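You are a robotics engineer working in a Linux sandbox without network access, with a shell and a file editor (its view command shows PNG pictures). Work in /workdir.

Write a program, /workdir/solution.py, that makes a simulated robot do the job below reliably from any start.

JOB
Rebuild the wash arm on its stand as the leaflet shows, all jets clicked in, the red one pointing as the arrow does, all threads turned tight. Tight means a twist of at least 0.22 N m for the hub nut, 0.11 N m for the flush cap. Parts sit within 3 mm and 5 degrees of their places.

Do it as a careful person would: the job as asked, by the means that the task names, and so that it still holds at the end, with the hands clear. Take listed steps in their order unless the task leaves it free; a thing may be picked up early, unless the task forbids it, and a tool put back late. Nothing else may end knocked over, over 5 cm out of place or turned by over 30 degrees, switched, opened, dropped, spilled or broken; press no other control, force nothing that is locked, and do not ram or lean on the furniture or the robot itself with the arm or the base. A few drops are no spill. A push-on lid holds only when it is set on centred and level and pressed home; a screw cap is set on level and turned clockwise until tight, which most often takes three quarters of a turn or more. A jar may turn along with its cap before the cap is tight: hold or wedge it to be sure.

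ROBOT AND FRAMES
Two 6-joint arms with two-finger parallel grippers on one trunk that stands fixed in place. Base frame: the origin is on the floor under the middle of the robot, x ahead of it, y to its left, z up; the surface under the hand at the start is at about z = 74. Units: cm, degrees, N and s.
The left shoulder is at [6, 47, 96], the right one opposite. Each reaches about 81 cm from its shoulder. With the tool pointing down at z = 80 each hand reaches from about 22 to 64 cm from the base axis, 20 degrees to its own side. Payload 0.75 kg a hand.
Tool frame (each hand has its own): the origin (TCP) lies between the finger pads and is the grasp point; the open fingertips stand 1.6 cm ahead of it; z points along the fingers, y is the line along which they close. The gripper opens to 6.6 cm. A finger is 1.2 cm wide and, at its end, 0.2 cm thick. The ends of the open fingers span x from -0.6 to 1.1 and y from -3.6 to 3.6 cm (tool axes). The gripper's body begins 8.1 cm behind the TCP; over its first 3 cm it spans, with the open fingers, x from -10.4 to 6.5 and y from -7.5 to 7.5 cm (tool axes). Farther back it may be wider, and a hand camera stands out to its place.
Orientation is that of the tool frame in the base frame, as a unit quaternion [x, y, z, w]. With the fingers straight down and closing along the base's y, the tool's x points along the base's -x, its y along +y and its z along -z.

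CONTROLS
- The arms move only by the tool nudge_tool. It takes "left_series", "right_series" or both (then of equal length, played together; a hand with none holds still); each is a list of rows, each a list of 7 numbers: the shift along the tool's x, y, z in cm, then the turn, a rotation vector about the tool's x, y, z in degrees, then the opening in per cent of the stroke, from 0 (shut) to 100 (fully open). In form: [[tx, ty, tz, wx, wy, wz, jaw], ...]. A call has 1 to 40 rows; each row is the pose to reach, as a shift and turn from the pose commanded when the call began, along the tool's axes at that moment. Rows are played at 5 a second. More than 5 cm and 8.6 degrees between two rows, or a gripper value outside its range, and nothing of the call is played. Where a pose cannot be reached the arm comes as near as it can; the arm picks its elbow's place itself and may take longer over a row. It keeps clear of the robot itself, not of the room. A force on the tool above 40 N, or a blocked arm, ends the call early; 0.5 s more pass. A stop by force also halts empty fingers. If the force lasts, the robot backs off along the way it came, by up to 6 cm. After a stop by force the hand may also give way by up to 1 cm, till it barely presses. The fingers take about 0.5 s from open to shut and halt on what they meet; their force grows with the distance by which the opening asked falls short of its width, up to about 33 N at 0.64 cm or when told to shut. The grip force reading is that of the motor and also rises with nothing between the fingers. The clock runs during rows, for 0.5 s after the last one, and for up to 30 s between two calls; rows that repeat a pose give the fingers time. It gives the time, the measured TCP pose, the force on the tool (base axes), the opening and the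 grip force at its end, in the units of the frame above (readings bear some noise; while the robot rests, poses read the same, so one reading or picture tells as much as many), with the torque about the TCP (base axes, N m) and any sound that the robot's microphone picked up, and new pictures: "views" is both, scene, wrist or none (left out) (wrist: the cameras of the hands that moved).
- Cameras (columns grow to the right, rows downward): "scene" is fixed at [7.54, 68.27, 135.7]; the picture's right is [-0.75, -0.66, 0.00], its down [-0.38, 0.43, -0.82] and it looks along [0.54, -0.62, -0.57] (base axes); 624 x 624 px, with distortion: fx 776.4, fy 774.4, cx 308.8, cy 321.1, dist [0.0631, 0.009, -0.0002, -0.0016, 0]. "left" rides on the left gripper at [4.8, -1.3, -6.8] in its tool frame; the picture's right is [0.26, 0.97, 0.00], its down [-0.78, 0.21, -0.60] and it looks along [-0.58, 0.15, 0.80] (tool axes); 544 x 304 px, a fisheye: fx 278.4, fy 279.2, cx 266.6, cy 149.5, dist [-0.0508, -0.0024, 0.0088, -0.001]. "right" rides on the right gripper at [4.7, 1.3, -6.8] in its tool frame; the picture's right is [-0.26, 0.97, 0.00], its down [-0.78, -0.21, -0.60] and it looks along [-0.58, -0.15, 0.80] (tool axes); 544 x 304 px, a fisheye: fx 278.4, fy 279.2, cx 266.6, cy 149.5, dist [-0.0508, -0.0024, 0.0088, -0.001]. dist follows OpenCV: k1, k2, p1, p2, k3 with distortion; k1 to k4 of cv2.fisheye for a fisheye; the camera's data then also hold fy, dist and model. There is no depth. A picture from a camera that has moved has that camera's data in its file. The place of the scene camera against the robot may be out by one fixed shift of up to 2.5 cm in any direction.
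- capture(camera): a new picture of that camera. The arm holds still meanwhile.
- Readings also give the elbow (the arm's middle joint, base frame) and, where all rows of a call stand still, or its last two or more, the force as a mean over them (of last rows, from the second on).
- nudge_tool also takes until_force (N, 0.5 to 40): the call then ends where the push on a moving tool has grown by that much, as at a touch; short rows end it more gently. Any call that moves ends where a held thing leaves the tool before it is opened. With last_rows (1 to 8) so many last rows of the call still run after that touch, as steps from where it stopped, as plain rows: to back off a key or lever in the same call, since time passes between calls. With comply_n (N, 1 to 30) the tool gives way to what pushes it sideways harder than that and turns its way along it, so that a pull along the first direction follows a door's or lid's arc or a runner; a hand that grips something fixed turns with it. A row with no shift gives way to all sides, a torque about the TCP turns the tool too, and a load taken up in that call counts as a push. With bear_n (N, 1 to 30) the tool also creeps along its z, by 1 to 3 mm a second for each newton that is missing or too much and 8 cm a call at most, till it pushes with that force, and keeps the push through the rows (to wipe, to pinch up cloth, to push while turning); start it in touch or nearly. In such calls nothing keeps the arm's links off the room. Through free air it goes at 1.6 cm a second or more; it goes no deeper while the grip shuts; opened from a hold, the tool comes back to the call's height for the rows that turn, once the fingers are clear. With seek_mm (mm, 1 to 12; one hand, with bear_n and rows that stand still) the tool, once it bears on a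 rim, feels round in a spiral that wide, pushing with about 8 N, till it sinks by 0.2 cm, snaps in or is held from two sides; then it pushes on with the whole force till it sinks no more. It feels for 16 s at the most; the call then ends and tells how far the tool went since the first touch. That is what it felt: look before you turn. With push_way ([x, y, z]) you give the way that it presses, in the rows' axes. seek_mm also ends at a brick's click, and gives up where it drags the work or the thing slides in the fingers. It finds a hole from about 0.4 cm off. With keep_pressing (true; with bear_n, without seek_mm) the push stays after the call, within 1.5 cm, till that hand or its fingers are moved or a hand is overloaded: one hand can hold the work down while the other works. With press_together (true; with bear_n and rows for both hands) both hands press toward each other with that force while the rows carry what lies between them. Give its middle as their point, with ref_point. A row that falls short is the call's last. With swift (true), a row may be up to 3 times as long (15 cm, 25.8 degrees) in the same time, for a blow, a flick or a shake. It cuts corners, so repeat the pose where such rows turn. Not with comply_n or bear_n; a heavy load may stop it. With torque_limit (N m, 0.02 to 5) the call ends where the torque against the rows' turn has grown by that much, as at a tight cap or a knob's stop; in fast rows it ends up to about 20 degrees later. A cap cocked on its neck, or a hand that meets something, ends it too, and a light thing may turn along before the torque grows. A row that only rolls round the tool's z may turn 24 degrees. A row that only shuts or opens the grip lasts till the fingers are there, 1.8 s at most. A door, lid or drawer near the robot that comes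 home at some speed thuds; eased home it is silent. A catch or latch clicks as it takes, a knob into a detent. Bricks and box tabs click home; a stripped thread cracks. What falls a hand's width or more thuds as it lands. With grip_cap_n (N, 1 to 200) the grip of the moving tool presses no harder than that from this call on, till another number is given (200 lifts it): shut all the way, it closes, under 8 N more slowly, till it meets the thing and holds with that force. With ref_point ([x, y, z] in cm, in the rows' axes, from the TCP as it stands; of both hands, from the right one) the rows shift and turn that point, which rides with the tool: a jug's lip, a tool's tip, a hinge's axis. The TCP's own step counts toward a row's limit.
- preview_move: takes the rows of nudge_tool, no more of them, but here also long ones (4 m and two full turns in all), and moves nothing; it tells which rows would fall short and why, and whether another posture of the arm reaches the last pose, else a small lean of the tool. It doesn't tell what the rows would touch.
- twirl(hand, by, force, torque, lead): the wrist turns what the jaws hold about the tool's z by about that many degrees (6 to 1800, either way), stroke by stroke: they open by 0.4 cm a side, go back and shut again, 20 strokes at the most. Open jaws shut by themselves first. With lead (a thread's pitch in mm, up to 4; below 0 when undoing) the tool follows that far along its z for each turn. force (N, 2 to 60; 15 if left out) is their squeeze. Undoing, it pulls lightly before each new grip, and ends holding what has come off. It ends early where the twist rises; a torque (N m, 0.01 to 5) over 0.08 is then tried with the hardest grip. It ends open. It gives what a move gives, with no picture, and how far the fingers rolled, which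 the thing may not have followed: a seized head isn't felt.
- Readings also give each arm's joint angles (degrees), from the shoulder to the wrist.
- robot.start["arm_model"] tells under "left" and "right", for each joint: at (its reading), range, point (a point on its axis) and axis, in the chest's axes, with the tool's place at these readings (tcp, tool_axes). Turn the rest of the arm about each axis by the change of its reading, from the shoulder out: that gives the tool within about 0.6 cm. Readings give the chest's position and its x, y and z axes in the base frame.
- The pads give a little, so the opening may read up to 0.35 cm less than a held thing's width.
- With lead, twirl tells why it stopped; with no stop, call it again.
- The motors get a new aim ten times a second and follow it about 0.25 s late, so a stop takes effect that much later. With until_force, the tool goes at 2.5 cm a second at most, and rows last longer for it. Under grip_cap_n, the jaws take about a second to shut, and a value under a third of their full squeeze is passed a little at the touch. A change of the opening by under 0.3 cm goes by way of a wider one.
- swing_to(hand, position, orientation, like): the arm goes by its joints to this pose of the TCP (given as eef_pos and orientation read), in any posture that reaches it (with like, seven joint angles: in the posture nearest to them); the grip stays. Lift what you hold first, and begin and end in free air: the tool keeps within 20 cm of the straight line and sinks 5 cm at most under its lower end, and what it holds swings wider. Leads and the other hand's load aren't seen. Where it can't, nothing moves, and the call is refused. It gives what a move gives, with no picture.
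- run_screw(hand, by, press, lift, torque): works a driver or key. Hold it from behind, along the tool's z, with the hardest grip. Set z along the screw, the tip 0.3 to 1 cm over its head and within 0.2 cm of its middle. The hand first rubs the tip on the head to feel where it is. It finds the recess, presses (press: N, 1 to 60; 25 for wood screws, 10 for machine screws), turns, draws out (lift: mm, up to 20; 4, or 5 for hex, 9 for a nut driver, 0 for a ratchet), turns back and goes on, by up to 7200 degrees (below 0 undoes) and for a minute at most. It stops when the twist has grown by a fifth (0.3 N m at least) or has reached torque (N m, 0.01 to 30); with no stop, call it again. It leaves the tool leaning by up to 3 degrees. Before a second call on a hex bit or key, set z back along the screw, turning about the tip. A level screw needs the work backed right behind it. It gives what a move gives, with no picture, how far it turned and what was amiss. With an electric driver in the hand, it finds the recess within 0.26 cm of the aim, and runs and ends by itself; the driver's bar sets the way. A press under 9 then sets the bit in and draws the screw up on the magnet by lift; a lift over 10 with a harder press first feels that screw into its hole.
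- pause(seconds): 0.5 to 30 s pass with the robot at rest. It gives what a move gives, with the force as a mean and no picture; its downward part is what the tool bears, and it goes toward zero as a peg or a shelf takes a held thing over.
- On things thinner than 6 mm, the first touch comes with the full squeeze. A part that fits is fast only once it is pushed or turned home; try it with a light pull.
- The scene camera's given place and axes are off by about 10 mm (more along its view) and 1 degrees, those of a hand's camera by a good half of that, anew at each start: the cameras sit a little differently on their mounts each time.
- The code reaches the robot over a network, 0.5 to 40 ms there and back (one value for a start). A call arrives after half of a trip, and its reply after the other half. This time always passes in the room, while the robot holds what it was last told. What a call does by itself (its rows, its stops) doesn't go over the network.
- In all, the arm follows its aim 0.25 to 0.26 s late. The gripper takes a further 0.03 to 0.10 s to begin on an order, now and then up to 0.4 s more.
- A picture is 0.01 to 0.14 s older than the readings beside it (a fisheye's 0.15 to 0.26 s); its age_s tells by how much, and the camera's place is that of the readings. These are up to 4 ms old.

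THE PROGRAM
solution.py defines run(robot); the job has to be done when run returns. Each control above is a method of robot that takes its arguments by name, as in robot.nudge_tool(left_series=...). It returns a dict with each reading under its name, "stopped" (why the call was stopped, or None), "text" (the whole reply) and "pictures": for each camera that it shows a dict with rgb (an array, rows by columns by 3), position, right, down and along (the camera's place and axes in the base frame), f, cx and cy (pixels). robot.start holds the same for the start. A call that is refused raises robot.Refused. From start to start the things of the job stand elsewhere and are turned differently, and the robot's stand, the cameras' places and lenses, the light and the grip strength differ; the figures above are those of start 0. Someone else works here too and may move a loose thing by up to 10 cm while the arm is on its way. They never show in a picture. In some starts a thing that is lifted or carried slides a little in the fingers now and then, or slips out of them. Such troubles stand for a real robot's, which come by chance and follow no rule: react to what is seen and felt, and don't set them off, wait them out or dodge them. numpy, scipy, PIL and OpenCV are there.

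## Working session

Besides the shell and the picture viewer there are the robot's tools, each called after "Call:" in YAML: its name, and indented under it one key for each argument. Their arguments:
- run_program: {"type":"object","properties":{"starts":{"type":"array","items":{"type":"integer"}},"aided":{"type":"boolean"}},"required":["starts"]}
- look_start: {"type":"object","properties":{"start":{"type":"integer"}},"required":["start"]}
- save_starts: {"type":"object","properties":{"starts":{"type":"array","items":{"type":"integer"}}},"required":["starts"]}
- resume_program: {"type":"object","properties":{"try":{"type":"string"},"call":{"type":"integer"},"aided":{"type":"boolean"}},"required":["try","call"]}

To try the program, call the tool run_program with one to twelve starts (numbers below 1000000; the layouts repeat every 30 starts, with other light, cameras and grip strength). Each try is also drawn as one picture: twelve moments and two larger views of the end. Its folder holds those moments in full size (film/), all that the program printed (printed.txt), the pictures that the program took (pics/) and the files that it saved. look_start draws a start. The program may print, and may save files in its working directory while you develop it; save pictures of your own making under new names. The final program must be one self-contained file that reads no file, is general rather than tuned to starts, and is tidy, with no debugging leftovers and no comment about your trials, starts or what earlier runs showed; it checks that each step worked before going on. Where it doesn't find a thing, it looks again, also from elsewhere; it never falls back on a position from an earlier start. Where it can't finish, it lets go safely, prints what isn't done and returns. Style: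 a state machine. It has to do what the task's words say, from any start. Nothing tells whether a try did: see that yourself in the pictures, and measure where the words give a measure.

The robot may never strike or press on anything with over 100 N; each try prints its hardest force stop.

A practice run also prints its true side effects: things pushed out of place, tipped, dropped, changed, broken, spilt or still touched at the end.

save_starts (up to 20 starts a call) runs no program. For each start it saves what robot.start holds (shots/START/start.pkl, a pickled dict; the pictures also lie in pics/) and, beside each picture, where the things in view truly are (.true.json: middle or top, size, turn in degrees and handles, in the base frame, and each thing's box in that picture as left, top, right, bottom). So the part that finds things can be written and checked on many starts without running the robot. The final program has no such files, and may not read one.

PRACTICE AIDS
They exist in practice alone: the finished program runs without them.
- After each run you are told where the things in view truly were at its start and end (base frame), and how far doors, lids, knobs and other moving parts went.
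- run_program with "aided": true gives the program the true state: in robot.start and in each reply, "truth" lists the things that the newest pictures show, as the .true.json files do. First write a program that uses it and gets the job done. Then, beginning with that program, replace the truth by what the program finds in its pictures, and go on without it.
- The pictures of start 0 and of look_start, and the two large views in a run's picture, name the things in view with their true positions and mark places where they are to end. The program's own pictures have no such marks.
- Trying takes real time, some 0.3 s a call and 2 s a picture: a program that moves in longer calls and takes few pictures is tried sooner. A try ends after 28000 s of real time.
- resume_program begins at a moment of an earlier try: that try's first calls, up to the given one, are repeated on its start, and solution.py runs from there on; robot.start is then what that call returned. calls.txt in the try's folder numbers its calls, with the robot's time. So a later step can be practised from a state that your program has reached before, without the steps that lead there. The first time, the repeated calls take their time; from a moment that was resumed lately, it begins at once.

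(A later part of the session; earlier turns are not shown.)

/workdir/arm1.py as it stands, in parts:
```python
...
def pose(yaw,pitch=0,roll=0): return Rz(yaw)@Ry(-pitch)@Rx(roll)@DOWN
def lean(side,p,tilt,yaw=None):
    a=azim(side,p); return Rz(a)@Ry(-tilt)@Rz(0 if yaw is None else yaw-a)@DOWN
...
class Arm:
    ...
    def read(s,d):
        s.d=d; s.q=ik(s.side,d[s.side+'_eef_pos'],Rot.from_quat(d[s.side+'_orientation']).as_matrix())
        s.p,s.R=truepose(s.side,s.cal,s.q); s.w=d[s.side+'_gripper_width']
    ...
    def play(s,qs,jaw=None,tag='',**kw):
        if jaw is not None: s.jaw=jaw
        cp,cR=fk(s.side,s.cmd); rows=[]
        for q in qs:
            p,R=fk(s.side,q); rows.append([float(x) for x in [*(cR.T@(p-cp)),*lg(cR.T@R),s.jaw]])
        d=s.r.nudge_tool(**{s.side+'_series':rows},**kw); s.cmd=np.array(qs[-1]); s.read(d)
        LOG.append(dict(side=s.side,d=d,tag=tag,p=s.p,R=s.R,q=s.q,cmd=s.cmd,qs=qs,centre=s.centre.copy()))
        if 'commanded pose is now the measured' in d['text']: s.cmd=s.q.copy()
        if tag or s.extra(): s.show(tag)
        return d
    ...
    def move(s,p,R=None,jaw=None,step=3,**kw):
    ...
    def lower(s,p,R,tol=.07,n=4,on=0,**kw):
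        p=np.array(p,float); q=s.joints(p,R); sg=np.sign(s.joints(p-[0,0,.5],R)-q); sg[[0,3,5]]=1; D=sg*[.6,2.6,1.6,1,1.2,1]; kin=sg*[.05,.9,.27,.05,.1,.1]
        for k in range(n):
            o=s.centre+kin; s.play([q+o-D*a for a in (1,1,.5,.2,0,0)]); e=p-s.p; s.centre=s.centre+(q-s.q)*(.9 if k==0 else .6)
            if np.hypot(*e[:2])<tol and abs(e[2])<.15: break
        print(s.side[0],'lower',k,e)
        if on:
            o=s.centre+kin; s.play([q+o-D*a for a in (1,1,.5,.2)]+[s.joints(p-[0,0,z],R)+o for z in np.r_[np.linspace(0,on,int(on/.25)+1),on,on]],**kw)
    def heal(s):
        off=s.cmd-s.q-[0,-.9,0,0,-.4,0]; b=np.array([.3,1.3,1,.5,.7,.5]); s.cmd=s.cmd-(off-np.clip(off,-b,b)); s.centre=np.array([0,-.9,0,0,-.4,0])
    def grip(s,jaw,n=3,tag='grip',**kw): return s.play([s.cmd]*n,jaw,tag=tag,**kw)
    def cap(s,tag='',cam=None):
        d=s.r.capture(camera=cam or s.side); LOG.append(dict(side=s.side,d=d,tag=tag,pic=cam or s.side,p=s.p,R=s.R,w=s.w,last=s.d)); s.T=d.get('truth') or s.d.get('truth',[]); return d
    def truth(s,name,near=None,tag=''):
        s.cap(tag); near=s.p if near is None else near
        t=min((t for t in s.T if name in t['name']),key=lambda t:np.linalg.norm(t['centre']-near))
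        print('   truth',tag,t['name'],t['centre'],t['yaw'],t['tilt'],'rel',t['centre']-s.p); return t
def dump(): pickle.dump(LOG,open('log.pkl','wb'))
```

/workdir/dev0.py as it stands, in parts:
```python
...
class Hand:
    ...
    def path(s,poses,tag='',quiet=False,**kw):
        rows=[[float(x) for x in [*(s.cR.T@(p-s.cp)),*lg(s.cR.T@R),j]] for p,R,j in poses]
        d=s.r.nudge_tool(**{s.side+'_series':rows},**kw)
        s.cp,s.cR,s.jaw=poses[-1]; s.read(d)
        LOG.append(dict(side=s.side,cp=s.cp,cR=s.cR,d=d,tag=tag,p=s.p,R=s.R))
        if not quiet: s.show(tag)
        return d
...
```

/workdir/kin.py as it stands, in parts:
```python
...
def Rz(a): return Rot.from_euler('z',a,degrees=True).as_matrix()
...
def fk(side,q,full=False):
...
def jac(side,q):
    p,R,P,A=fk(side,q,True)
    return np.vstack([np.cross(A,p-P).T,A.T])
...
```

View /workdir/v/a.png

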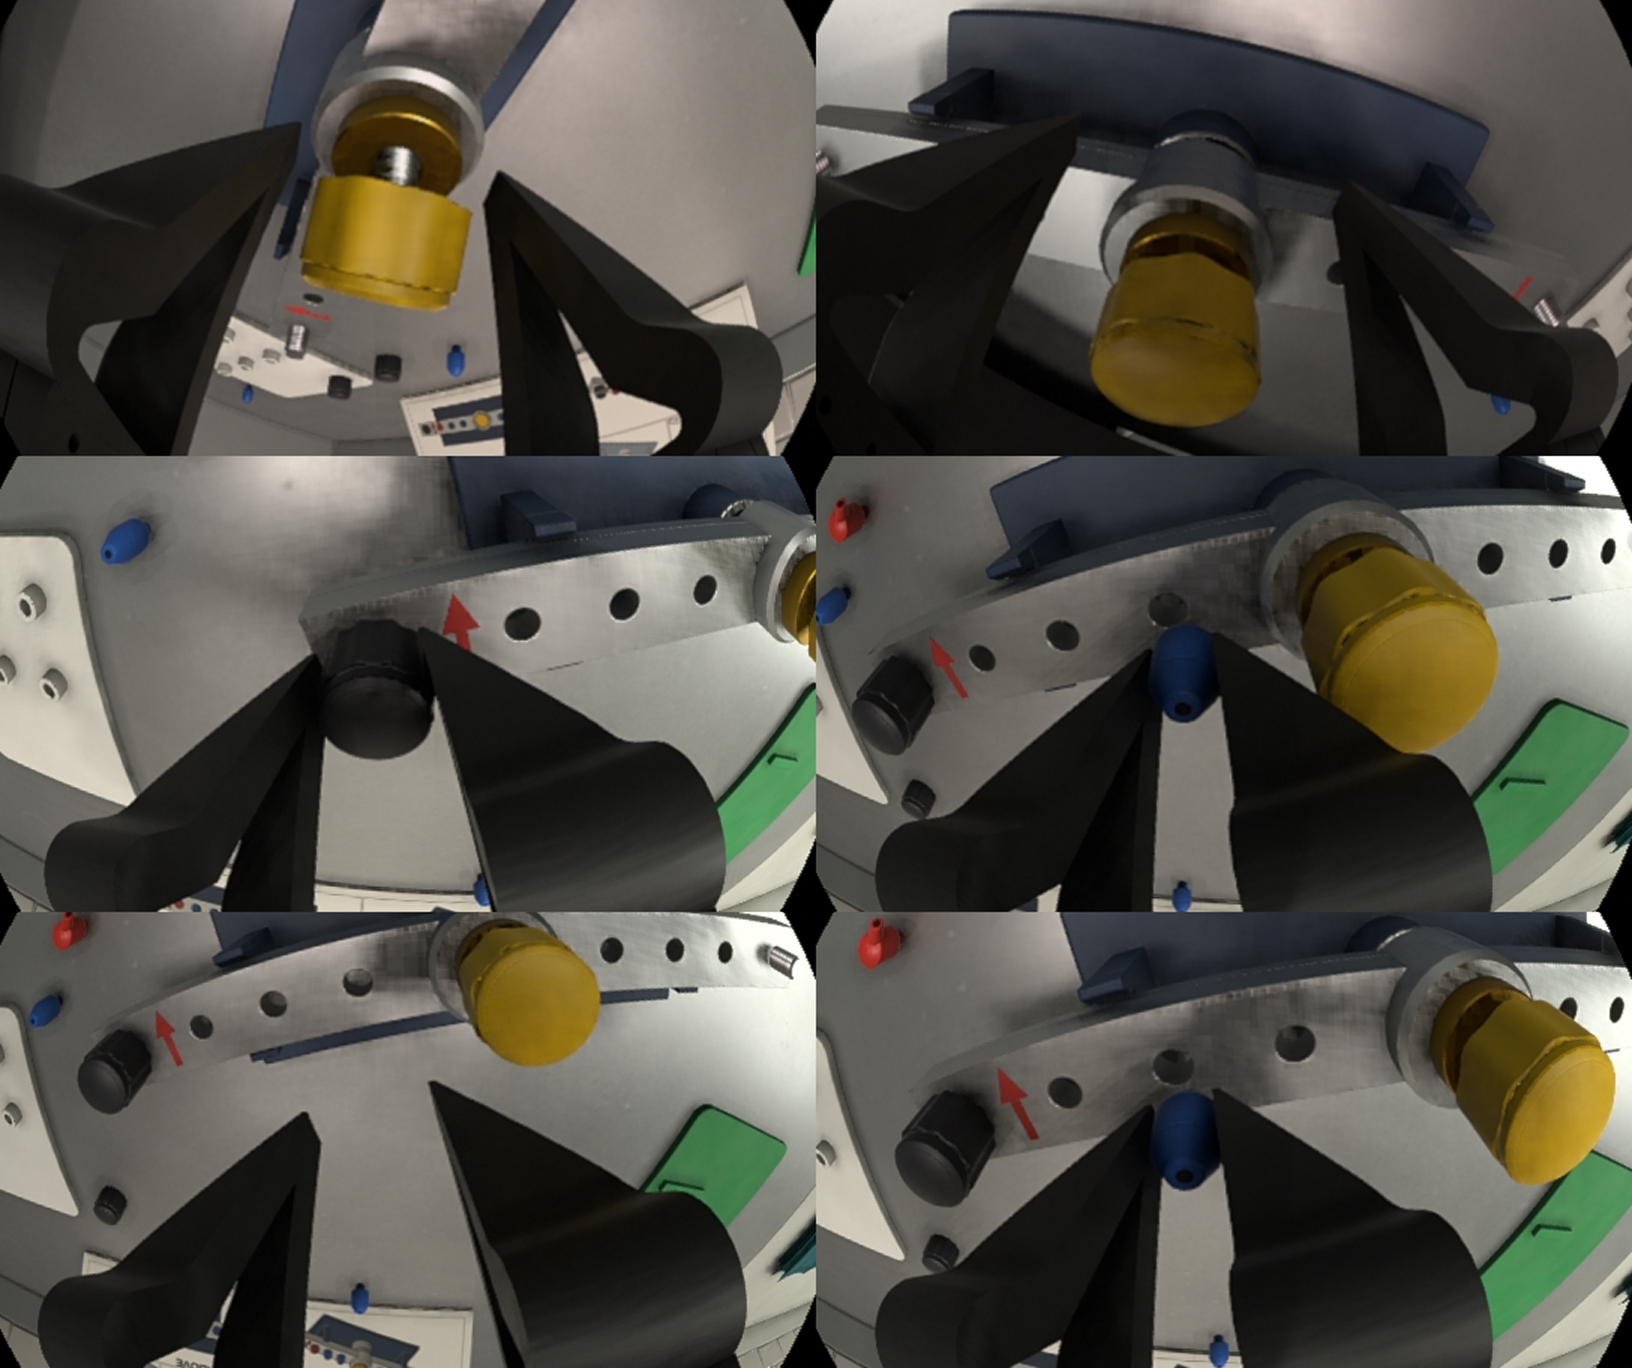

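```bash
cd /workdir; grep -n twirl runs/011_start6/calls.txt; sed -i "s/rows.append(\[float(x) for x in/rows.append([round(float(x),4) for x in/" arm1.py
cat > solution.py <<'E'
import sys; sys.path.insert(0,'/workdir')
from arm1 import *
import io,contextlib,traceback
C=pickle.load(open('/workdir/cal004.pkl','rb'))
Z=np.array([0,0,1.]); E5=np.eye(6)[5]
def run(robot):
  with open('out.txt','w') as f, contextlib.redirect_stdout(f):
   try:
    L=Arm(robot,'left',C[6,'left']); L.cmd=L.q.copy(); L.jaw=75; L.move(L.p+Z*3); L.heal(); print(L.q)
    for s in range(12):
        t=L.truth('nut'); g=np.array(t['centre'])+Z*1.0; Rt=pose(-58+120)
        L.move(g+Z*.5,Rt,jaw=72); L.lower(g,Rt); L.grip(0); 
        for k in range(5):
            c=L.cmd.copy(); L.play([c+E5*6*(i+1) for i in range(8)]); d=L.d
            print('   spin %.1f off %.2f'%(L.q[5],L.cmd[5]-L.q[5]),d['left_wrist_torque'],d['left_wrist_force'],L.w,L.p)
            if abs(d['left_wrist_torque'][2])>.2: break
        else: L.grip(72); continue
        L.truth('nut'); L.truth('stand')
        for k in range(12):
            c=L.cmd.copy(); L.play([c+E5*1.5*(i+1) for i in range(3)]); d=L.d
            print('   spin %.1f off %.2f'%(L.q[5],L.cmd[5]-L.q[5]),d['left_wrist_torque'],d['left_wrist_force'],L.w,L.p)
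            if k%3==2: L.truth('nut'); L.truth('stand')
        L.grip(72); L.truth('nut'); break
   except Exception: traceback.print_exc(file=f)
   dump()
E
```

```text
140:140 234.3 s twirl
143:143 243.6 s twirl
146:146 277.0 s twirl
149:149 294.6 s twirl
152:152 363.6 s twirl
155:155 388.0 s twirl
177:177 452.4 s twirl
180:180 481.6 s twirl
183:183 526.6 s twirl
```

Call:
resume_program:
  try: "011_start6"
  call: 140
  aided: true

```text
start 6: the program ran to its end; ended at 544 s after 156 calls; force stops 0; side effects: wa nut is still touched; picture: runs/012_start6/film.png
truly, at the start (base frame, cm): service stand middle [41.7, 1.8, 78.7], turned -68.0 degrees; bearing bush middle [59.8, 1.2, 75.5], turned 66.0 degrees; wash arm middle [57.3, 30.5, 77.1], turned 4.0 degrees; thrust washer middle [54.5, 16.4, 74.4], turned -32.0 degrees; hub nut middle [60.3, 15.1, 75.0], turned 169.0 degrees; flush cap middle [58.6, -16.9, 75.1], turned 116.0 degrees; flush cap middle [59.2, -24.6, 75.9], turned 24.0 degrees; spray jet middle [59.6, -9.6, 75.4], turned -51.0 degrees; spray jet middle [35.4, -25.0, 75.4], turned 13.0 degrees; spray jet middle [41.3, -17.8, 75.4], turned -81.0 degrees; spray jet middle [57.8, -43.2, 75.4], turned 117.0 degrees; spray jet middle [64.8, 5.3, 75.4], turned 16.0 degrees; drive jet middle [36.3, -14.9, 75.4], turned -128.0 degrees; jet board middle [52.0, -31.0, 74.9], turned -90.0 degrees; arm board middle [56.7, 33.6, 74.7], turned -92.0 degrees
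truly, at the end (base frame, cm): service stand middle [35.7, 3.7, 78.7], turned -61.0 degrees; bearing bush middle [35.7, 3.7, 78.9], turned 44.0 degrees; wash arm middle [35.6, 3.7, 80.0], turned -61.0 degrees; thrust washer middle [35.7, 3.8, 81.5], turned -77.0 degrees; hub nut middle [35.7, 3.7, 82.9], turned -38.0 degrees; flush cap middle [58.6, -16.9, 75.1], turned 116.0 degrees; flush cap middle [59.2, -24.6, 75.9], turned 24.0 degrees; spray jet middle [59.6, -9.6, 75.4], turned -51.0 degrees; spray jet middle [35.4, -25.0, 75.4], turned 13.0 degrees; spray jet middle [57.8, -43.2, 75.4], turned 117.0 degrees; spray jet middle [64.8, 5.3, 75.4], turned 16.0 degrees; drive jet middle [36.3, -14.9, 75.4], turned -128.0 degrees; jet board middle [52.0, -31.0, 74.9], turned -90.0 degrees; arm board middle [56.7, 33.6, 74.7], turned -92.0 degrees; wash arm leaflet middle [78.1, -3.4, 87.3], turned -87.0 degrees
```

```bash
cd /workdir; d=$(ls -d runs/* | tail -1); cat $d/out.txt | grep -v lower | grep -v "l grip" | cut -c1-200
```

```text
[-56.89  37.61  73.     4.64  68.54  61.13]
   truth  hub nut [35.2, 5.4, 83.8] -20.0 0 rel [-0.23  0.09 -2.1 ]
   spin -70.1 off 0.32 [-0.2, 0.04, 0.1] [-1.4, 1.7, 7.2] 3.19 [35.1   5.46 84.71]
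   spin -21.8 off 0.03 [-0.06, -0.2, 0.03] [-5.6, 8.7, 3.4] 3.18 [35.13  5.63 84.7 ]
   spin 26.1 off 0.15 [0.33, 0.13, 0.07] [-0.1, -0.6, 8.5] 3.18 [35.29  5.7  84.67]
   spin 74.2 off 0.08 [0.09, 0.06, 0.07] [-2.3, 3.3, 3.7] 3.17 [35.42  5.65 84.65]
   spin 122.0 off 0.28 [0.19, 0.08, 0.09] [2.4, -1.8, 2.6] 3.17 [35.46  5.51 84.64]
   truth  hub nut [35.2, 5.4, 83.7] 106.0 0 rel [-0.18 -0.08 -0.92]
   spin -69.8 off 0.04 [-0.1, -0.26, 0.02] [1.0, -2.6, 5.7] 3.21 [35.15  5.48 84.52]
   spin -21.9 off 0.18 [-0.04, -0.2, 0.02] [0.1, 0.7, 5.6] 3.21 [35.16  5.56 84.53]
   spin 26.3 off -0.03 [-0.09, -0.28, 0.05] [-5.1, 9.1, 2.1] 3.18 [35.24  5.62 84.5 ]
   spin 74.1 off 0.11 [0.24, -0.01, 0.07] [0.2, -0.4, 3.4] 3.18 [35.33  5.61 84.47]
   spin 122.2 off 0.07 [-0.14, -0.18, 0.06] [0.2, -0.2, 2.0] 3.18 [35.38  5.54 84.47]
   truth  hub nut [35.2, 5.4, 83.6] -134.0 0 rel [-0.13 -0.2  -0.85]
   spin -69.6 off -0.06 [-0.02, -0.19, 0.05] [-5.8, 8.1, 5.9] 3.25 [35.    5.47 84.59]
   spin -21.9 off 0.26 [0.23, 0.03, 0.04] [-4.7, 6.1, 7.9] 3.25 [35.07  5.68 84.56]
   spin 26.4 off -0.07 [0.31, 0.1, 0.08] [-3.5, 4.2, 7.9] 3.25 [35.28  5.72 84.51]
   spin 74.3 off 0.09 [0.29, 0.17, 0.05] [0.0, 1.3, 5.1] 3.25 [35.46  5.7  84.48]
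   spin 122.1 off 0.23 [0.19, 0.07, 0.08] [-1.2, 2.0, 2.0] 3.21 [35.51  5.5  84.48]
   truth  hub nut [35.2, 5.4, 83.5] -9.0 0 rel [-0.19 -0.11 -0.91]
   spin -69.9 off 0.01 [0.18, -0.05, 0.04] [1.5, -2.3, 6.9] 3.15 [35.2   5.48 84.41]
   spin -22.1 off 0.25 [0.01, -0.22, 0.03] [-1.3, 0.6, 6.0] 3.15 [35.2   5.55 84.39]
   spin 26.0 off 0.15 [0.1, -0.15, 0.07] [-4.2, 7.3, 5.4] 3.15 [35.26  5.6  84.37]
   spin 74.1 off 0.04 [0.07, -0.05, 0.09] [-1.7, 3.1, 3.3] 3.15 [35.34  5.6  84.33]
   spin 122.4 off -0.22 [0.39, 0.05, 0.06] [0.6, 1.3, 4.0] 3.15 [35.35  5.52 84.32]
   truth  hub nut [35.2, 5.4, 83.4] 112.0 0 rel [-0.15 -0.12 -0.78]
   spin -69.8 off -0.00 [-0.17, -0.3, -0.03] [-3.7, 4.8, 0.1] 3.3 [35.23  5.52 84.18]
   spin -21.7 off -0.12 [0.13, -0.15, 0.08] [0.0, 1.4, 1.0] 3.29 [35.23  5.54 84.16]
   spin 26.3 off -0.06 [0.05, -0.21, 0.04] [0.8, -2.7, 1.8] 3.29 [35.25  5.55 84.15]
   spin 74.0 off 0.20 [0.22, -0.03, 0.03] [3.6, -5.1, 4.7] 3.29 [35.29  5.54 84.12]
   spin 122.1 off 0.08 [0.2, -0.09, 0.02] [1.8, -2.8, 1.7] 3.29 [35.29  5.52 84.1 ]
   truth  hub nut [35.2, 5.4, 83.3] -128.0 0 rel [-0.04 -0.19 -0.8 ]
   spin -69.9 off 0.04 [-0.16, -0.24, 0.03] [-1.7, 2.5, 5.5] 3.21 [35.08  5.49 84.33]
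   spin -22.0 off 0.14 [0.33, 0.02, 0.07] [-3.8, 4.3, 5.4] 3.21 [35.12  5.62 84.28]
   spin 26.1 off 0.03 [0.28, 0.08, 0.07] [1.6, -2.0, 7.8] 3.2 [35.27  5.67 84.26]
   spin 74.0 off 0.14 [-0.09, -0.09, 0.05] [-5.5, 9.3, 0.7] 3.2 [35.4   5.63 84.22]
   spin 122.0 off 0.08 [0.24, 0.03, 0.07] [2.3, -2.4, 3.2] 3.22 [35.44  5.52 84.21]
   truth  hub nut [35.2, 5.4, 83.2] -6.0 0 rel [-0.21 -0.16 -1.  ]
   spin -69.7 off -0.13 [-0.22, -0.3, 0.0] [-5.6, 7.7, 2.9] 3.15 [35.18  5.48 84.22]
   spin -21.8 off -0.01 [-0.09, -0.27, 0.06] [-5.9, 8.7, 4.9] 3.15 [35.18  5.57 84.18]
   spin 26.2 off -0.03 [0.13, -0.18, 0.07] [-5.0, 6.8, 4.2] 3.15 [35.24  5.64 84.18]
   spin 74.1 off 0.09 [0.16, -0.02, 0.06] [-0.7, 2.1, 5.0] 3.15 [35.34  5.6  84.13]
   spin 122.3 off -0.12 [0.28, 0.09, 0.06] [3.7, -4.9, 5.7] 3.15 [35.38  5.54 84.12]
   truth  hub nut [35.2, 5.4, 83.1] 113.0 0 rel [-0.16 -0.16 -0.97]
   spin -69.8 off 0.09 [0.02, -0.12, 0.04] [0.5, -1.8, 8.5] 3.3 [35.18  5.48 84.07]
   spin -21.9 off 0.21 [-0.08, -0.17, 0.03] [-2.2, 3.3, 5.6] 3.3 [35.18  5.57 84.06]
   spin 26.2 off 0.11 [0.31, 0.08, 0.06] [-2.5, 2.5, 5.9] 3.3 [35.26  5.6  84.03]
   spin 74.3 off -0.06 [0.25, 0.07, 0.05] [-0.9, 0.9, 6.0] 3.3 [35.34  5.6  84.02]
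   spin 122.2 off 0.03 [0.41, 0.1, 0.04] [-2.4, 3.0, 1.5] 3.3 [35.37  5.53 83.99]
   truth  hub nut [35.2, 5.4, 83.0] -126.0 0 rel [-0.17 -0.14 -0.94]
   spin -70.3 off 0.50 [-0.41, -0.06, 0.04] [-2.2, 2.4, 5.1] 3.18 [35.11  5.48 83.91]
   spin -21.7 off -0.02 [-0.04, -0.05, 0.0] [-2.0, 0.8, 7.1] 3.18 [35.16  5.58 83.87]
   spin 26.2 off 0.06 [0.35, 0.06, 0.1] [1.0, -1.6, 5.7] 3.17 [35.28  5.66 83.87]
   spin 74.0 off 0.24 [0.01, -0.17, 0.07] [-4.6, 7.6, 0.7] 3.17 [35.37  5.61 83.81]
   spin 122.0 off 0.26 [0.38, 0.13, 0.05] [3.3, -4.2, 4.1] 3.17 [35.41  5.49 83.8 ]
   truth  hub nut [35.2, 5.4, 82.9] -1.0 0 rel [-0.18 -0.13 -0.88]
   spin -71.1 off 1.25 [-0.14, -0.28, 0.16] [-7.5, 10.2, 5.1] 3.14 [34.69  5.39 83.84]
   spin -22.1 off 0.30 [0.17, -0.02, 0.14] [-9.5, 13.3, 12.6] 2.33 [34.41  5.95 83.69]
l  at [35.69  6.89 83.71] off [ 0.03  0.2   1.18 -0.02 -0.68  0.18] F [3.8, -4.6, 3.8] [-0.11, -0.18, -0.06] w 0.0 18.1 502.1 ['stopped in row 8 (left hand): the held thing left the tool; the commande
   spin 25.5 off 0.00 [-0.11, -0.18, -0.06] [3.8, -4.6, 3.8] 0.0 [35.69  6.89 83.71]
   spin 72.6 off 0.94 [0.17, 0.22, 0.03] [2.4, -2.2, 1.2] 0.0 [36.15  7.25 83.7 ]
   spin 121.0 off 0.50 [0.19, 0.15, 0.05] [2.8, -2.8, 0.4] 0.0 [35.9   6.97 83.69]
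   truth  hub nut [36.6, 3.3, 82.9] -40.0 0 rel [ 0.24 -4.72 -0.92]
   spin -71.5 off 2.42 [0.15, 0.15, 0.37] [12.0, -12.2, 1.4] 2.63 [38.32  3.86 84.04]
   truth  hub nut [36.5, 3.2, 82.9] -39.0 0 rel [-1.82 -0.66 -1.14]
   truth  service stand [36.5, 3.2, 78.7] -62.0 0 rel [-1.82 -0.66 -5.34]
   spin -65.2 off 0.59 [-0.17, 0.2, 0.03] [11.3, -6.1, 5.1] 2.37 [38.35  3.83 84.04]
   spin -61.3 off 1.16 [0.03, 0.21, 0.12] [15.2, -13.3, 1.8] 2.12 [38.41  3.74 84.04]
l  at [38.5   4.13 83.95] off [ 0.71  0.13 -0.24  0.22 -0.48 -0.56] F [4.1, -5.0, 1.5] [0.21, 0.02, -0.03] w 0.01 16.1 531.9 ['stopped in row 3 (left hand): the held thing left the tool; the commanded
   spin -58.5 off 0.00 [0.21, 0.02, -0.03] [4.1, -5.0, 1.5] 0.01 [38.5   4.13 83.95]
   truth  hub nut [35.7, 3.7, 82.9] -38.0 0 rel [-2.8  -0.43 -1.05]
   truth  service stand [35.7, 3.7, 78.7] -61.0 0 rel [-2.8  -0.43 -5.25]
   spin -54.3 off 0.37 [-0.16, -0.2, -0.02] [-2.4, 3.2, 0.1] 0.01 [38.5   4.18 83.95]
   spin -49.9 off 0.42 [-0.05, -0.16, 0.01] [-2.3, 2.5, -1.2] 0.01 [38.54  4.21 83.96]
   spin -45.2 off 0.23 [0.13, 0.02, 0.04] [2.7, -3.5, 0.5] 0.01 [38.62  4.15 84.  ]
   truth  hub nut [35.7, 3.7, 82.9] -38.0 0 rel [-2.92 -0.45 -1.1 ]
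   truth  service stand [35.7, 3.7, 78.7] -61.0 0 rel [-2.92 -0.45 -5.3 ]
   spin -40.7 off 0.20 [-0.18, -0.25, -0.05] [-6.2, 9.2, -0.3] 0.01 [38.52  4.2  84.05]
   spin -36.6 off 0.61 [-0.12, 0.01, 0.01] [0.6, 1.0, -0.1] 0.01 [38.57  4.11 84.04]
   spin -31.7 off 0.19 [0.13, -0.01, 0.03] [-2.2, 2.5, -0.8] 0.01 [38.58  4.11 84.04]
   truth  hub nut [35.7, 3.7, 82.9] -38.0 0 rel [-2.88 -0.41 -1.14]
   truth  service stand [35.7, 3.7, 78.7] -61.0 0 rel [-2.88 -0.41 -5.34]
   spin -27.2 off 0.21 [-0.12, -0.2, -0.03] [-1.9, 3.4, 0.2] 0.01 [38.6   4.11 84.04]
   spin -23.0 off 0.56 [-0.12, 0.02, 0.07] [0.5, 0.2, -0.8] 0.01 [38.62  4.14 84.05]
   spin -17.9 off -0.12 [-0.03, -0.12, -0.02] [2.5, -2.9, 0.7] 0.01 [38.55  4.1  84.03]
   truth  hub nut [35.7, 3.7, 82.9] -38.0 0 rel [-2.85 -0.4  -1.13]
   truth  service stand [35.7, 3.7, 78.7] -61.0 0 rel [-2.85 -0.4  -5.33]
   truth  hub nut [35.7, 3.7, 82.9] -38.0 0 rel [-4.32 -1.66 -0.99]
```

```bash
cd /workdir
grep -n capture runs/012_start6/calls.txt | tail -16
cat > solution.py <<'E'
import sys; sys.path.insert(0,'/workdir')
from arm1 import *
import io,contextlib,traceback
C=pickle.load(open('/workdir/cal004.pkl','rb'))
Z=np.array([0,0,1.]); E5=np.eye(6)[5]
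def run(robot):
  with open('out.txt','w') as f, contextlib.redirect_stdout(f):
   try:
    L=Arm(robot,'left',C[6,'left']); L.jaw=72; L.move(L.p+Z*3); L.heal(); print(L.q)
    for s in range(2):
        t=L.truth('nut'); Rt=pose(-58+20); g=np.array(t['centre'])+Z*.65-Rt[:,0]*.35
        L.move(g+Z*.5,Rt,jaw=72); L.lower(g,Rt); L.grip(0); 
        for k in range(24):
            c=L.cmd.copy(); L.play([c+E5*1.5*(i+1) for i in range(2)]); d=L.d
            print('   spin %.1f off %.2f'%(L.q[5],L.cmd[5]-L.q[5]),d['left_wrist_torque'],L.w,L.p)
            if k%4==3: L.truth('nut'); print([t['yaw'] for t in L.T if 'stand' in t['name']])
            if L.w<2.9: break
        L.play([L.cmd-E5*(L.cmd[5]-L.q[5])]); L.grip(72); L.truth('nut')
   except Exception: traceback.print_exc(file=f)
   dump()
E
```

```text
214:214 396.4 s capture
227:227 425.1 s capture
238:238 450.3 s capture
252:252 480.8 s capture
264:264 508.0 s capture
273:273 528.3 s capture
274:274 528.3 s capture
278:278 532.0 s capture
279:279 532.0 s capture
283:283 535.5 s capture
284:284 535.5 s capture
288:288 539.0 s capture
289:289 539.0 s capture
293:293 542.5 s capture
294:294 542.5 s capture
296:296 543.9 s capture
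```

Call:
resume_program:
  try: "012_start6"
  call: 251
  aided: true

```text
start 6: the program ran to its end; ended at 555 s after 79 calls; force stops 0; side effects: none; picture: runs/013_start6/film.png
truly, at the start (base frame, cm): service stand middle [41.7, 1.8, 78.7], turned -68.0 degrees; bearing bush middle [59.8, 1.2, 75.5], turned 66.0 degrees; wash arm middle [57.3, 30.5, 77.1], turned 4.0 degrees; thrust washer middle [54.5, 16.4, 74.4], turned -32.0 degrees; hub nut middle [60.3, 15.1, 75.0], turned 169.0 degrees; flush cap middle [58.6, -16.9, 75.1], turned 116.0 degrees; flush cap middle [59.2, -24.6, 75.9], turned 24.0 degrees; spray jet middle [59.6, -9.6, 75.4], turned -51.0 degrees; spray jet middle [35.4, -25.0, 75.4], turned 13.0 degrees; spray jet middle [41.3, -17.8, 75.4], turned -81.0 degrees; spray jet middle [57.8, -43.2, 75.4], turned 117.0 degrees; spray jet middle [64.8, 5.3, 75.4], turned 16.0 degrees; drive jet middle [36.3, -14.9, 75.4], turned -128.0 degrees; jet board middle [52.0, -31.0, 74.9], turned -90.0 degrees; arm board middle [56.7, 33.6, 74.7], turned -92.0 degrees
truly, at the end (base frame, cm): service stand middle [35.1, 5.6, 78.7], turned -64.0 degrees; bearing bush middle [35.0, 5.6, 78.9], turned 41.0 degrees; wash arm middle [35.0, 5.6, 80.0], turned -64.0 degrees; thrust washer middle [35.1, 5.6, 81.5], turned -81.0 degrees; hub nut middle [35.1, 5.6, 82.9], turned -44.0 degrees; flush cap middle [58.6, -16.9, 75.1], turned 116.0 degrees; flush cap middle [59.2, -24.6, 75.9], turned 24.0 degrees; spray jet middle [59.6, -9.6, 75.4], turned -51.0 degrees; spray jet middle [35.4, -25.0, 75.4], turned 13.0 degrees; spray jet middle [41.3, -17.8, 75.4], turned -81.0 degrees; spray jet middle [57.8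, -43.2, 75.4], turned 117.0 degrees; spray jet middle [64.8, 5.3, 75.4], turned 16.0 degrees; drive jet middle [36.3, -14.9, 75.4], turned -128.0 degrees; jet board middle [52.0, -31.0, 74.9], turned -90.0 degrees; arm board middle [56.7, 33.6, 74.7], turned -92.0 degrees; wash arm leaflet middle [78.1, -3.4, 87.3], turned -87.0 degrees
```

```bash
cd /workdir; d=$(ls -d runs/* | tail -1); cat $d/out.txt | grep -v lower | cut -c1-130
```

```text
[-56.37  37.2   73.16   3.36  69.64 122.58]
   truth  hub nut [35.2, 5.4, 82.9] -1.0 0 rel [-0.04 -0.27 -3.28]
l grip at [35.54  5.29 83.42] off [-0.05  0.78  0.37 -0.03 -0.29 -0.02] F [-0.2, 0.1, 4.5] [0.16, -0.06, 0.04] w 3.16 23.7 493.1 
   spin -14.5 off 0.12 [0.42, -0.03, 0.08] 3.16 [35.53  5.28 83.42]
   spin -11.9 off 0.48 [0.05, -0.26, 0.13] 3.16 [35.52  5.27 83.42]
   spin -9.1 off 0.67 [0.25, -0.11, 0.15] 3.16 [35.5   5.26 83.42]
   spin -6.0 off 0.63 [-0.02, -0.37, 0.16] 3.16 [35.49  5.24 83.42]
   truth  hub nut [35.2, 5.4, 82.9] -13.0 0 rel [-0.29  0.16 -0.52]
[-63.0]
   spin -3.1 off 0.70 [0.34, -0.06, 0.18] 3.16 [35.5   5.22 83.37]
   spin -0.5 off 1.15 [0.26, -0.13, 0.24] 3.16 [35.49  5.21 83.37]
   spin 2.3 off 1.32 [-0.08, -0.44, 0.2] 3.16 [35.47  5.2  83.37]
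   spin 5.0 off 1.58 [0.16, -0.18, 0.29] 3.16 [35.46  5.19 83.37]
   truth  hub nut [35.2, 5.4, 82.9] -24.0 0 rel [-0.26  0.21 -0.47]
[-63.0]
   spin 8.0 off 1.64 [-0.07, -0.42, 0.26] 3.16 [35.43  5.19 83.4 ]
   spin 10.6 off 2.00 [0.26, -0.13, 0.35] 3.16 [35.42  5.19 83.39]
   spin 13.3 off 2.33 [0.25, -0.18, 0.43] 3.16 [35.41  5.18 83.39]
   spin 15.3 off 3.31 [0.18, 0.33, 0.56] 3.16 [35.4   5.18 83.39]
   truth  hub nut [35.2, 5.4, 82.9] -34.0 0 rel [-0.2   0.22 -0.49]
[-63.0]
   spin 18.0 off 3.56 [0.27, 0.24, 0.66] 3.17 [35.38  5.17 83.38]
   spin 20.6 off 3.99 [0.18, 0.1, 0.65] 3.17 [35.38  5.18 83.36]
   spin 24.2 off 3.44 [0.15, 0.2, 0.62] 3.21 [35.36  5.14 83.35]
   spin 27.5 off 3.07 [0.21, 0.24, 0.54] 3.25 [35.33  5.1  83.35]
   truth  hub nut [35.2, 5.4, 82.9] -39.0 0 rel [-0.13  0.3  -0.45]
[-63.0]
   spin 31.0 off 2.65 [0.13, 0.18, 0.48] 3.26 [35.3   5.1  83.35]
   spin 34.2 off 2.41 [0.13, 0.21, 0.43] 3.28 [35.28  5.09 83.33]
   spin 37.4 off 2.18 [0.12, 0.19, 0.42] 3.26 [35.25  5.09 83.3 ]
   spin 40.8 off 1.80 [-0.19, -0.02, 0.29] 3.26 [35.22  5.08 83.29]
   truth  hub nut [35.2, 5.4, 82.9] -40.0 0 rel [-0.02  0.32 -0.39]
[-63.0]
   spin 44.1 off 1.52 [-0.15, 0.02, 0.29] 3.29 [35.19  5.08 83.3 ]
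   spin 47.8 off 0.85 [-0.27, -0.1, 0.18] 3.22 [35.19  5.19 83.29]
   spin 51.0 off 0.57 [0.26, 0.3, 0.14] 3.22 [35.15  5.09 83.31]
   spin 54.1 off 0.55 [0.32, 0.06, 0.09] 3.17 [35.12  5.07 83.31]
   truth  hub nut [35.2, 5.4, 82.9] -40.0 0 rel [ 0.08  0.33 -0.41]
[-63.0]
l grip at [35.43  5.27 83.25] off [ 0.1   0.66  0.23 -0.12 -0.12  0.06] F [1.7, -1.2, 2.7] [0.18, 0.21, 0.03] w 4.75 0.1 518.2 
   truth  hub nut [35.2, 5.4, 82.9] -40.0 0 rel [-0.23  0.13 -0.35]
   truth  hub nut [35.2, 5.4, 82.9] -40.0 0 rel [-0.23  0.13 -0.35]
l grip at [35.57  5.28 83.45] off [ 0.    0.82  0.33 -0.07 -0.2   0.  ] F [-2.2, 3.0, 3.2] [-0.19, -0.13, -0.02] w 3.17 23.5 530.2
   spin -16.5 off 2.16 [0.26, 0.04, 0.42] 3.17 [35.58  5.27 83.46]
   spin -14.6 off 3.24 [0.32, 0.09, 0.56] 3.16 [35.6   5.24 83.47]
   spin -12.6 off 4.21 [-0.15, 0.14, 0.7] 3.17 [35.62  5.21 83.46]
   spin -9.6 off 4.24 [0.11, 0.13, 0.73] 3.2 [35.61  5.18 83.42]
   truth  hub nut [35.2, 5.4, 82.9] -41.0 0 rel [-0.41  0.22 -0.52]
[-63.0]
   spin -6.2 off 3.76 [0.14, 0.3, 0.6] 3.23 [35.65  5.07 83.44]
   spin -3.4 off 4.00 [0.04, 0.1, 0.64] 3.25 [35.64  5.01 83.45]
   spin -0.2 off 3.84 [0.01, 0.1, 0.66] 3.27 [35.65  4.94 83.46]
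   spin 3.0 off 3.65 [0.13, 0.22, 0.62] 3.28 [35.66  4.86 83.46]
   truth  hub nut [35.2, 5.5, 82.9] -42.0 0 rel [-0.46  0.64 -0.56]
[-63.0]
   spin 7.8 off 1.82 [-0.37, -0.12, 0.31] 3.23 [35.55  4.79 83.46]
   spin 10.7 off 1.87 [0.05, 0.2, 0.38] 3.18 [35.51  4.67 83.46]
   spin 13.5 off 2.12 [-0.27, -0.1, 0.38] 3.18 [35.46  4.63 83.5 ]
   spin 17.6 off 0.97 [-0.22, 0.07, 0.24] 3.18 [35.36  4.68 83.47]
   truth  hub nut [35.1, 5.6, 82.9] -43.0 0 rel [-0.26  0.92 -0.57]
[-64.0]
   spin 20.8 off 0.82 [-0.45, -0.03, 0.17] 3.16 [35.31  4.77 83.47]
   spin 22.7 off 1.90 [-0.2, -0.05, 0.34] 3.16 [35.3   4.8  83.45]
   spin 25.2 off 2.40 [-0.28, -0.11, 0.42] 3.16 [35.26  4.82 83.42]
   spin 27.6 off 3.03 [-0.15, -0.14, 0.5] 3.16 [35.23  4.82 83.41]
   truth  hub nut [35.1, 5.6, 82.9] -43.0 0 rel [-0.13  0.78 -0.51]
[-64.0]
   spin 30.7 off 2.95 [-0.12, -0.13, 0.47] 3.19 [35.21  4.8  83.44]
   spin 33.8 off 2.81 [0.09, 0.01, 0.4] 3.18 [35.17  4.77 83.43]
   spin 36.8 off 2.78 [0.19, 0.06, 0.44] 3.22 [35.1   4.72 83.43]
   spin 42.0 off 0.60 [0.22, 0.18, 0.18] 3.16 [34.95  4.58 83.42]
   truth  hub nut [35.1, 5.6, 82.9] -43.0 0 rel [ 0.15  1.02 -0.52]
[-64.0]
   spin 44.4 off 1.17 [0.18, 0.22, 0.19] 3.1 [34.88  4.51 83.42]
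   spin 47.1 off 1.47 [0.15, 0.04, 0.21] 3.08 [34.8   4.47 83.44]
   spin 49.9 off 1.68 [0.31, 0.14, 0.3] 3.02 [34.74  4.4  83.45]
   spin 52.6 off 2.02 [0.34, 0.11, 0.33] 3.04 [34.65  4.35 83.43]
   truth  hub nut [35.1, 5.6, 82.9] -44.0 0 rel [ 0.45  1.25 -0.53]
[-64.0]
l grip at [35.64  5.32 83.34] off [-0.19  0.79  0.14  0.19  0.13  0.05] F [1.1, -2.2, 1.2] [-0.26, -0.08, 0.0] w 4.74 0.0 555.3 
   truth  hub nut [35.1, 5.6, 82.9] -44.0 0 rel [-0.54  0.28 -0.44]
```

```bash
cd /workdir
tail -2 runs/013_start6/calls.txt
cat > solution.py <<'E'
import sys; sys.path.insert(0,'/workdir')
from arm1 import *
import io,contextlib,traceback
C=pickle.load(open('/workdir/cal004.pkl','rb'))
Z=np.array([0,0,1.]); E5=np.eye(6)[5]; KP=np.array([43,265,227,10,37,10])
def pick(H,name,c,R,zt,width,xo=0.):
    g=np.array([c[0],c[1],zt])-R[:,2]*1.57*0.7-R[:,0]*xo; g[2]=zt-R[2,2]*1.57
    H.move([*H.p[:2],max(H.p[2],88)]); H.move([*(g-R[:,2]*6)[:2],88],R,jaw=min(100,(width+1.6)/.066))
    H.move(g-R[:,2]*4,R); H.move(g+Z*.5,R,step=1.5); H.lower(g,R,tol=.1); H.grip(0,tag='grip '+name)
    H.move(H.p+Z*6,R); t=H.truth(name,tag='held'); return np.array(t['centre'])-H.p,H.R.copy()
def hover(H,rel,R0,Rt,p): return p-Rt@R0.T@rel
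def push(H,F,tag):
    q=H.q; dq=np.degrees(jac(H.side,q)[:3].T@[0,0,-F]/100/KP)
    H.play([q+H.centre+dq+np.sign(dq)*[0,.9,.3,0,0,0]]*3,tag=tag)
def run(robot):
  with open('out.txt','w') as f, contextlib.redirect_stdout(f):
   try:
    L=Arm(robot,'left',C[6,'left']); R=Arm(robot,'right',C[6,'right']); L.jaw=72; L.move(L.p+Z*6); L.heal(); L.move([25,30,95],pose(-30))
    def stand():
        t=R.truth('stand'); return np.array([*t['centre'][:2],74]),Rz(t['yaw'])[:,0]
    for c,x in (([35.4,-25,75.4],7.5),([41.3,-17.8,75.4],4.5)):
        c=np.array(c); Rt=lean('right',c,0); rel,R0=pick(R,'spray',c,Rt,75.0,1.6,.35)
        S=np.array([35.05,5.6,74]); ax=Rz(-64)[:,0]
        P=S+ax*x; Rt=pose(-64); top=hover(R,rel,R0,Rt,P+Z*(6.05+1.45)); R.move(R.p+Z*6); R.move(top+Z*2,Rt); R.cap('high'); print('hole',P)
        for k in range(4):
            R.lower(top+Z*.3,Rt,on=.8,tag='jet in'); t=R.truth('spray')
            if t['centre'][2]<81.35: break
            top[:2]+=(P-t['centre'])[:2]; R.move(top+Z*.6,Rt)
        else: raise Exception
        for F in (3,6,9,12,15,18,21,24,27):
            push(R,F,'push %d'%F)
            if F%6==0: R.truth('spray')
            if 'click' in R.d['text']: break
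        R.truth('spray'); R.play([R.q+R.centre]*2); R.grip(45); R.move(R.p+Z*6); R.heal(); R.truth('spray')
    c=np.array([59.2,-24.6,75.9]); Rt=lean('right',c,0); rel,R0=pick(R,'cap',c,Rt,75.1,2.7,.3)
    P=S+ax*14.3; Rt=pose(150); top=hover(R,rel,R0,Rt,P+Z*(7.7+1.15)); R.move(R.p+Z*5); R.move(top+Z*2,Rt); R.lower(top+Z*.3,Rt,on=1,tag='cap on'); R.truth('cap')
    for s in range(8):
        c=R.cmd.copy(); R.play([c+E5*10*(i+1) for i in range(20)],torque_limit=.12,tag='stroke'); print(R.q[5]-c[5]); t=R.truth('cap')
        if R.d['stopped']: break
        R.grip(62); g=np.array(t['centre'])+Z*.8-Rt[:,0]*.3; R.move(g+Z*.5,Rt); R.lower(g,Rt); R.grip(0)
    for k in range(14):
        c=R.cmd.copy(); R.play([c+E5*1.5*(i+1) for i in range(2)]); d=R.d
        print('   spin %.1f off %.2f'%(R.q[5],R.cmd[5]-R.q[5]),d['right_wrist_torque'],R.w,R.p)
        if k%4==1: R.truth('cap')
    R.play([R.cmd-E5*(R.cmd[5]-R.q[5])]); R.grip(62); R.move(R.p+Z*5); R.truth('cap')
   except Exception: traceback.print_exc(file=f)
   dump()
E
```

```text
329 555.3 s nudge_tool
330 555.3 s capture
```

Call:
resume_program:
  try: "013_start6"
  call: 329
  aided: true

```text
start 6: the program ran to its end; ended at 601 s after 35 calls; force stops 0; side effects: wa arm is still touched; wa jet1 is still touched; picture: runs/014_start6/film.png
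truly, at the start (base frame, cm): service stand middle [41.7, 1.8, 78.7], turned -68.0 degrees; bearing bush middle [59.8, 1.2, 75.5], turned 66.0 degrees; wash arm middle [57.3, 30.5, 77.1], turned 4.0 degrees; thrust washer middle [54.5, 16.4, 74.4], turned -32.0 degrees; hub nut middle [60.3, 15.1, 75.0], turned 169.0 degrees; flush cap middle [58.6, -16.9, 75.1], turned 116.0 degrees; flush cap middle [59.2, -24.6, 75.9], turned 24.0 degrees; spray jet middle [59.6, -9.6, 75.4], turned -51.0 degrees; spray jet middle [35.4, -25.0, 75.4], turned 13.0 degrees; spray jet middle [41.3, -17.8, 75.4], turned -81.0 degrees; spray jet middle [57.8, -43.2, 75.4], turned 117.0 degrees; spray jet middle [64.8, 5.3, 75.4], turned 16.0 degrees; drive jet middle [36.3, -14.9, 75.4], turned -128.0 degrees; jet board middle [52.0, -31.0, 74.9], turned -90.0 degrees; arm board middle [56.7, 33.6, 74.7], turned -92.0 degrees
truly, at the end (base frame, cm): service stand middle [35.1, 5.6, 78.7], turned -64.0 degrees; wash arm middle [35.0, 5.6, 80.0], turned -64.0 degrees; thrust washer middle [35.1, 5.6, 81.5], turned -81.0 degrees; hub nut middle [35.1, 5.6, 82.9], turned -44.0 degrees; flush cap middle [58.6, -16.9, 75.1], turned 116.0 degrees; flush cap middle [59.2, -24.6, 75.9], turned 24.0 degrees; spray jet middle [59.6, -9.6, 75.4], turned -51.0 degrees; spray jet middle [38.3, -1.1, 80.6], turned -88.0 degrees; spray jet middle [41.3, -17.8, 75.4], turned -81.0 degrees; spray jet middle [57.8, -43.2, 75.4], turned 117.0 degrees; spray jet middle [64.8, 5.3, 75.4], turned 16.0 degrees; drive jet middle [36.3, -14.9, 75.4], turned -128.0 degrees; jet board middle [52.0, -31.0, 74.9], turned -90.0 degrees; arm board middle [56.7, 33.6, 74.7], turned -92.0 degrees; wash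 arm leaflet middle [78.1, -3.4, 87.3], turned -87.0 degrees
```

```bash
cd /workdir; d=$(ls -d runs/* | tail -1); cat $d/out.txt | grep -v lower | grep -v "r grip at" | cut -c1-290
```

```text
r grip spray at [ 35.7  -24.82  76.61] off [ 0.09  0.89  0.25 -0.   -0.1   0.15] F [-0.2, 0.4, 3.9] [0.07, -0.05, 0.0] w 1.47 23.8 572.9 
   truth held spray jet [35.4, -25.0, 81.6] 14.0 0 rel [-0.32 -0.2  -1.15]
hole [38.34 -1.14 74.  ]
r jet in at [38.51 -1.36 82.23] off [ 0.03  0.26  1.67 -0.05 -1.25  0.32] F [-0.7, -1.5, 3.2] [-0.17, 0.11, 0.01] w 1.46 23.9 590.8 
   truth  spray jet [38.3, -1.1, 81.1] -87.0 0 rel [-0.21  0.26 -1.13]
r push 3 at [38.48 -1.37 81.82] off [-0.03  0.69  0.81 -0.04 -0.07 -0.04] F [-3.4, -4.4, 0.9] [-0.1, 0.01, -0.01] w 1.47 23.8 592.0 ['heard: snap']
r push 6 at [38.5  -1.35 81.8 ] off [-0.04  1.54  0.86  0.   -0.05  0.03] F [-3.2, -3.2, 10.0] [0.17, -0.01, -0.02] w 1.46 23.9 593.1 
   truth  spray jet [38.3, -1.1, 80.7] -87.0 1 rel [-0.2   0.25 -1.1 ]
r push 9 at [38.5  -1.35 81.8 ] off [-0.    1.99  0.95 -0.15 -0.03 -0.  ] F [4.0, 3.0, 15.3] [-0.13, 0.14, 0.02] w 1.47 23.9 594.3 
r push 12 at [38.5  -1.35 81.78] off [-0.04  2.24  1.36 -0.08 -0.21  0.08] F [-7.3, -9.3, 16.8] [0.38, -0.09, 0.01] w 1.47 23.8 595.4 
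   truth  spray jet [38.3, -1.1, 80.6] -87.0 0 rel [-0.2   0.25 -1.18]
r push 15 at [38.5  -1.35 81.75] off [-0.    2.59  1.58 -0.21 -0.23 -0.1 ] F [1.5, 3.4, 20.1] [-0.15, 0.15, 0.01] w 1.47 24.3 596.6 
r push 18 at [38.5  -1.36 81.71] off [-0.08  3.08  1.52 -0.03  0.02 -0.04] F [-4.5, -5.2, 21.5] [0.23, -0.03, 0.02] w 1.47 23.8 597.8 
   truth  spray jet [38.3, -1.1, 80.6] -87.0 0 rel [-0.2   0.26 -1.11]
r push 21 at [38.5  -1.35 81.7 ] off [-0.04  3.53  1.64 -0.1   0.14 -0.07] F [7.5, 8.9, 29.2] [-0.02, 0.11, -0.02] w 1.47 23.6 599.0 
r push 24 at [38.5  -1.36 81.7 ] off [ 0.    3.72  2.2  -0.19 -0.27  0.  ] F [3.2, 4.2, 29.7] [0.14, 0.1, -0.02] w 1.47 24.1 600.1 
   truth  spray jet [38.3, -1.1, 80.6] -88.0 0 rel [-0.2   0.26 -1.1 ]
r push 27 at [38.49 -1.35 81.69] off [-0.01  4.15  2.26 -0.22 -0.1  -0.01] F [5.6, 8.1, 36.1] [0.05, 0.13, 0.0] w 1.46 23.8 601.3 
   truth  spray jet [38.3, -1.1, 80.6] -88.0 0 rel [-0.19  0.25 -1.09]
Traceback (most recent call last):
  File "solution.py", line 34, in run
    R.truth('spray'); R.play([R.q+R.centre]*2); R.grip(45); R.move(R.p+Z*6); R.heal(); R.truth('spray')
                      ~~~~~~^^^^^^^^^^^^^^^^^^
  File "/workdir/arm1.py", line 31, in play
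    d=s.r.nudge_tool(**{s.side+'_series':rows},**kw); s.cmd=np.array(qs[-1]); s.read(d)
Refused: row 1 steps farther than a row can; nothing moved
```

```bash
cd /workdir
tail -3 runs/014_start6/calls.txt
python3 - <<'E'
s=open('arm1.py').read()
s=s.replace("        cp,cR=fk(s.side,s.cmd); rows=[]\n","        cp,cR=fk(s.side,s.cmd); rows=[]; b,B=fk(s.side,qs[0]); k=int(np.linalg.norm(cp-b)/4.5); qs=[s.cmd+(qs[0]-s.cmd)*(i+1)/(k+1) for i in range(k)]+list(qs)\n")
open('arm1.py','w').write(s)
s=open('solution.py').read()
a=s.index("    L=Arm(robot"); b=s.index("    c=np.array([59.2")
s=s[:a]+"""    R=Arm(robot,'right',C[6,'right']); R.jaw=0; R.cmd=R.q+R.centre+[0,4.15,2.26,-.22,-.1,0]; R.play([R.q+R.centre]*3); R.grip(45); R.move(R.p+Z*6); R.heal()
    S=np.array([35.05,5.6,74]); ax=Rz(-64)[:,0]
"""+s[b:]
open('solution.py','w').write(s)
E
```

```text
361 600.1 s capture
362 601.3 s nudge_tool
363 601.3 s capture
```

Call:
resume_program:
  try: "014_start6"
  call: 363
  aided: true

```text
start 6: the program ran to its end; ended at 756 s after 77 calls; force stops 0; side effects: none; picture: runs/015_start6/film.png
truly, at the start (base frame, cm): service stand middle [41.7, 1.8, 78.7], turned -68.0 degrees; bearing bush middle [59.8, 1.2, 75.5], turned 66.0 degrees; wash arm middle [57.3, 30.5, 77.1], turned 4.0 degrees; thrust washer middle [54.5, 16.4, 74.4], turned -32.0 degrees; hub nut middle [60.3, 15.1, 75.0], turned 169.0 degrees; flush cap middle [58.6, -16.9, 75.1], turned 116.0 degrees; flush cap middle [59.2, -24.6, 75.9], turned 24.0 degrees; spray jet middle [59.6, -9.6, 75.4], turned -51.0 degrees; spray jet middle [35.4, -25.0, 75.4], turned 13.0 degrees; spray jet middle [41.3, -17.8, 75.4], turned -81.0 degrees; spray jet middle [57.8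, -43.2, 75.4], turned 117.0 degrees; spray jet middle [64.8, 5.3, 75.4], turned 16.0 degrees; drive jet middle [36.3, -14.9, 75.4], turned -128.0 degrees; jet board middle [52.0, -31.0, 74.9], turned -90.0 degrees; arm board middle [56.7, 33.6, 74.7], turned -92.0 degrees
truly, at the end (base frame, cm): service stand middle [34.7, 5.3, 78.7], turned -67.0 degrees; wash arm middle [34.7, 5.3, 80.0], turned -67.0 degrees; thrust washer middle [34.8, 5.3, 81.5], turned -84.0 degrees; hub nut middle [34.7, 5.3, 82.9], turned -46.0 degrees; flush cap middle [58.6, -16.9, 75.1], turned 116.0 degrees; flush cap middle [40.3, -7.9, 81.3], turned -43.0 degrees; spray jet middle [59.6, -9.6, 75.4], turned -51.0 degrees; spray jet middle [37.7, -1.6, 80.6], turned -91.0 degrees; spray jet middle [41.3, -17.8, 75.4], turned -81.0 degrees; spray jet middle [57.8, -43.2, 75.4], turned 117.0 degrees; spray jet middle [64.8, 5.3, 75.4], turned 16.0 degrees; drive jet middle [36.3, -14.9, 75.4], turned -128.0 degrees; jet board middle [52.0, -31.0, 74.9], turned -90.0 degrees; wash arm leaflet middle [78.1, -3.4, 87.3], turned -87.0 degrees; arm board middle [56.7, 33.6, 74.7], turned -92.0 degrees
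```

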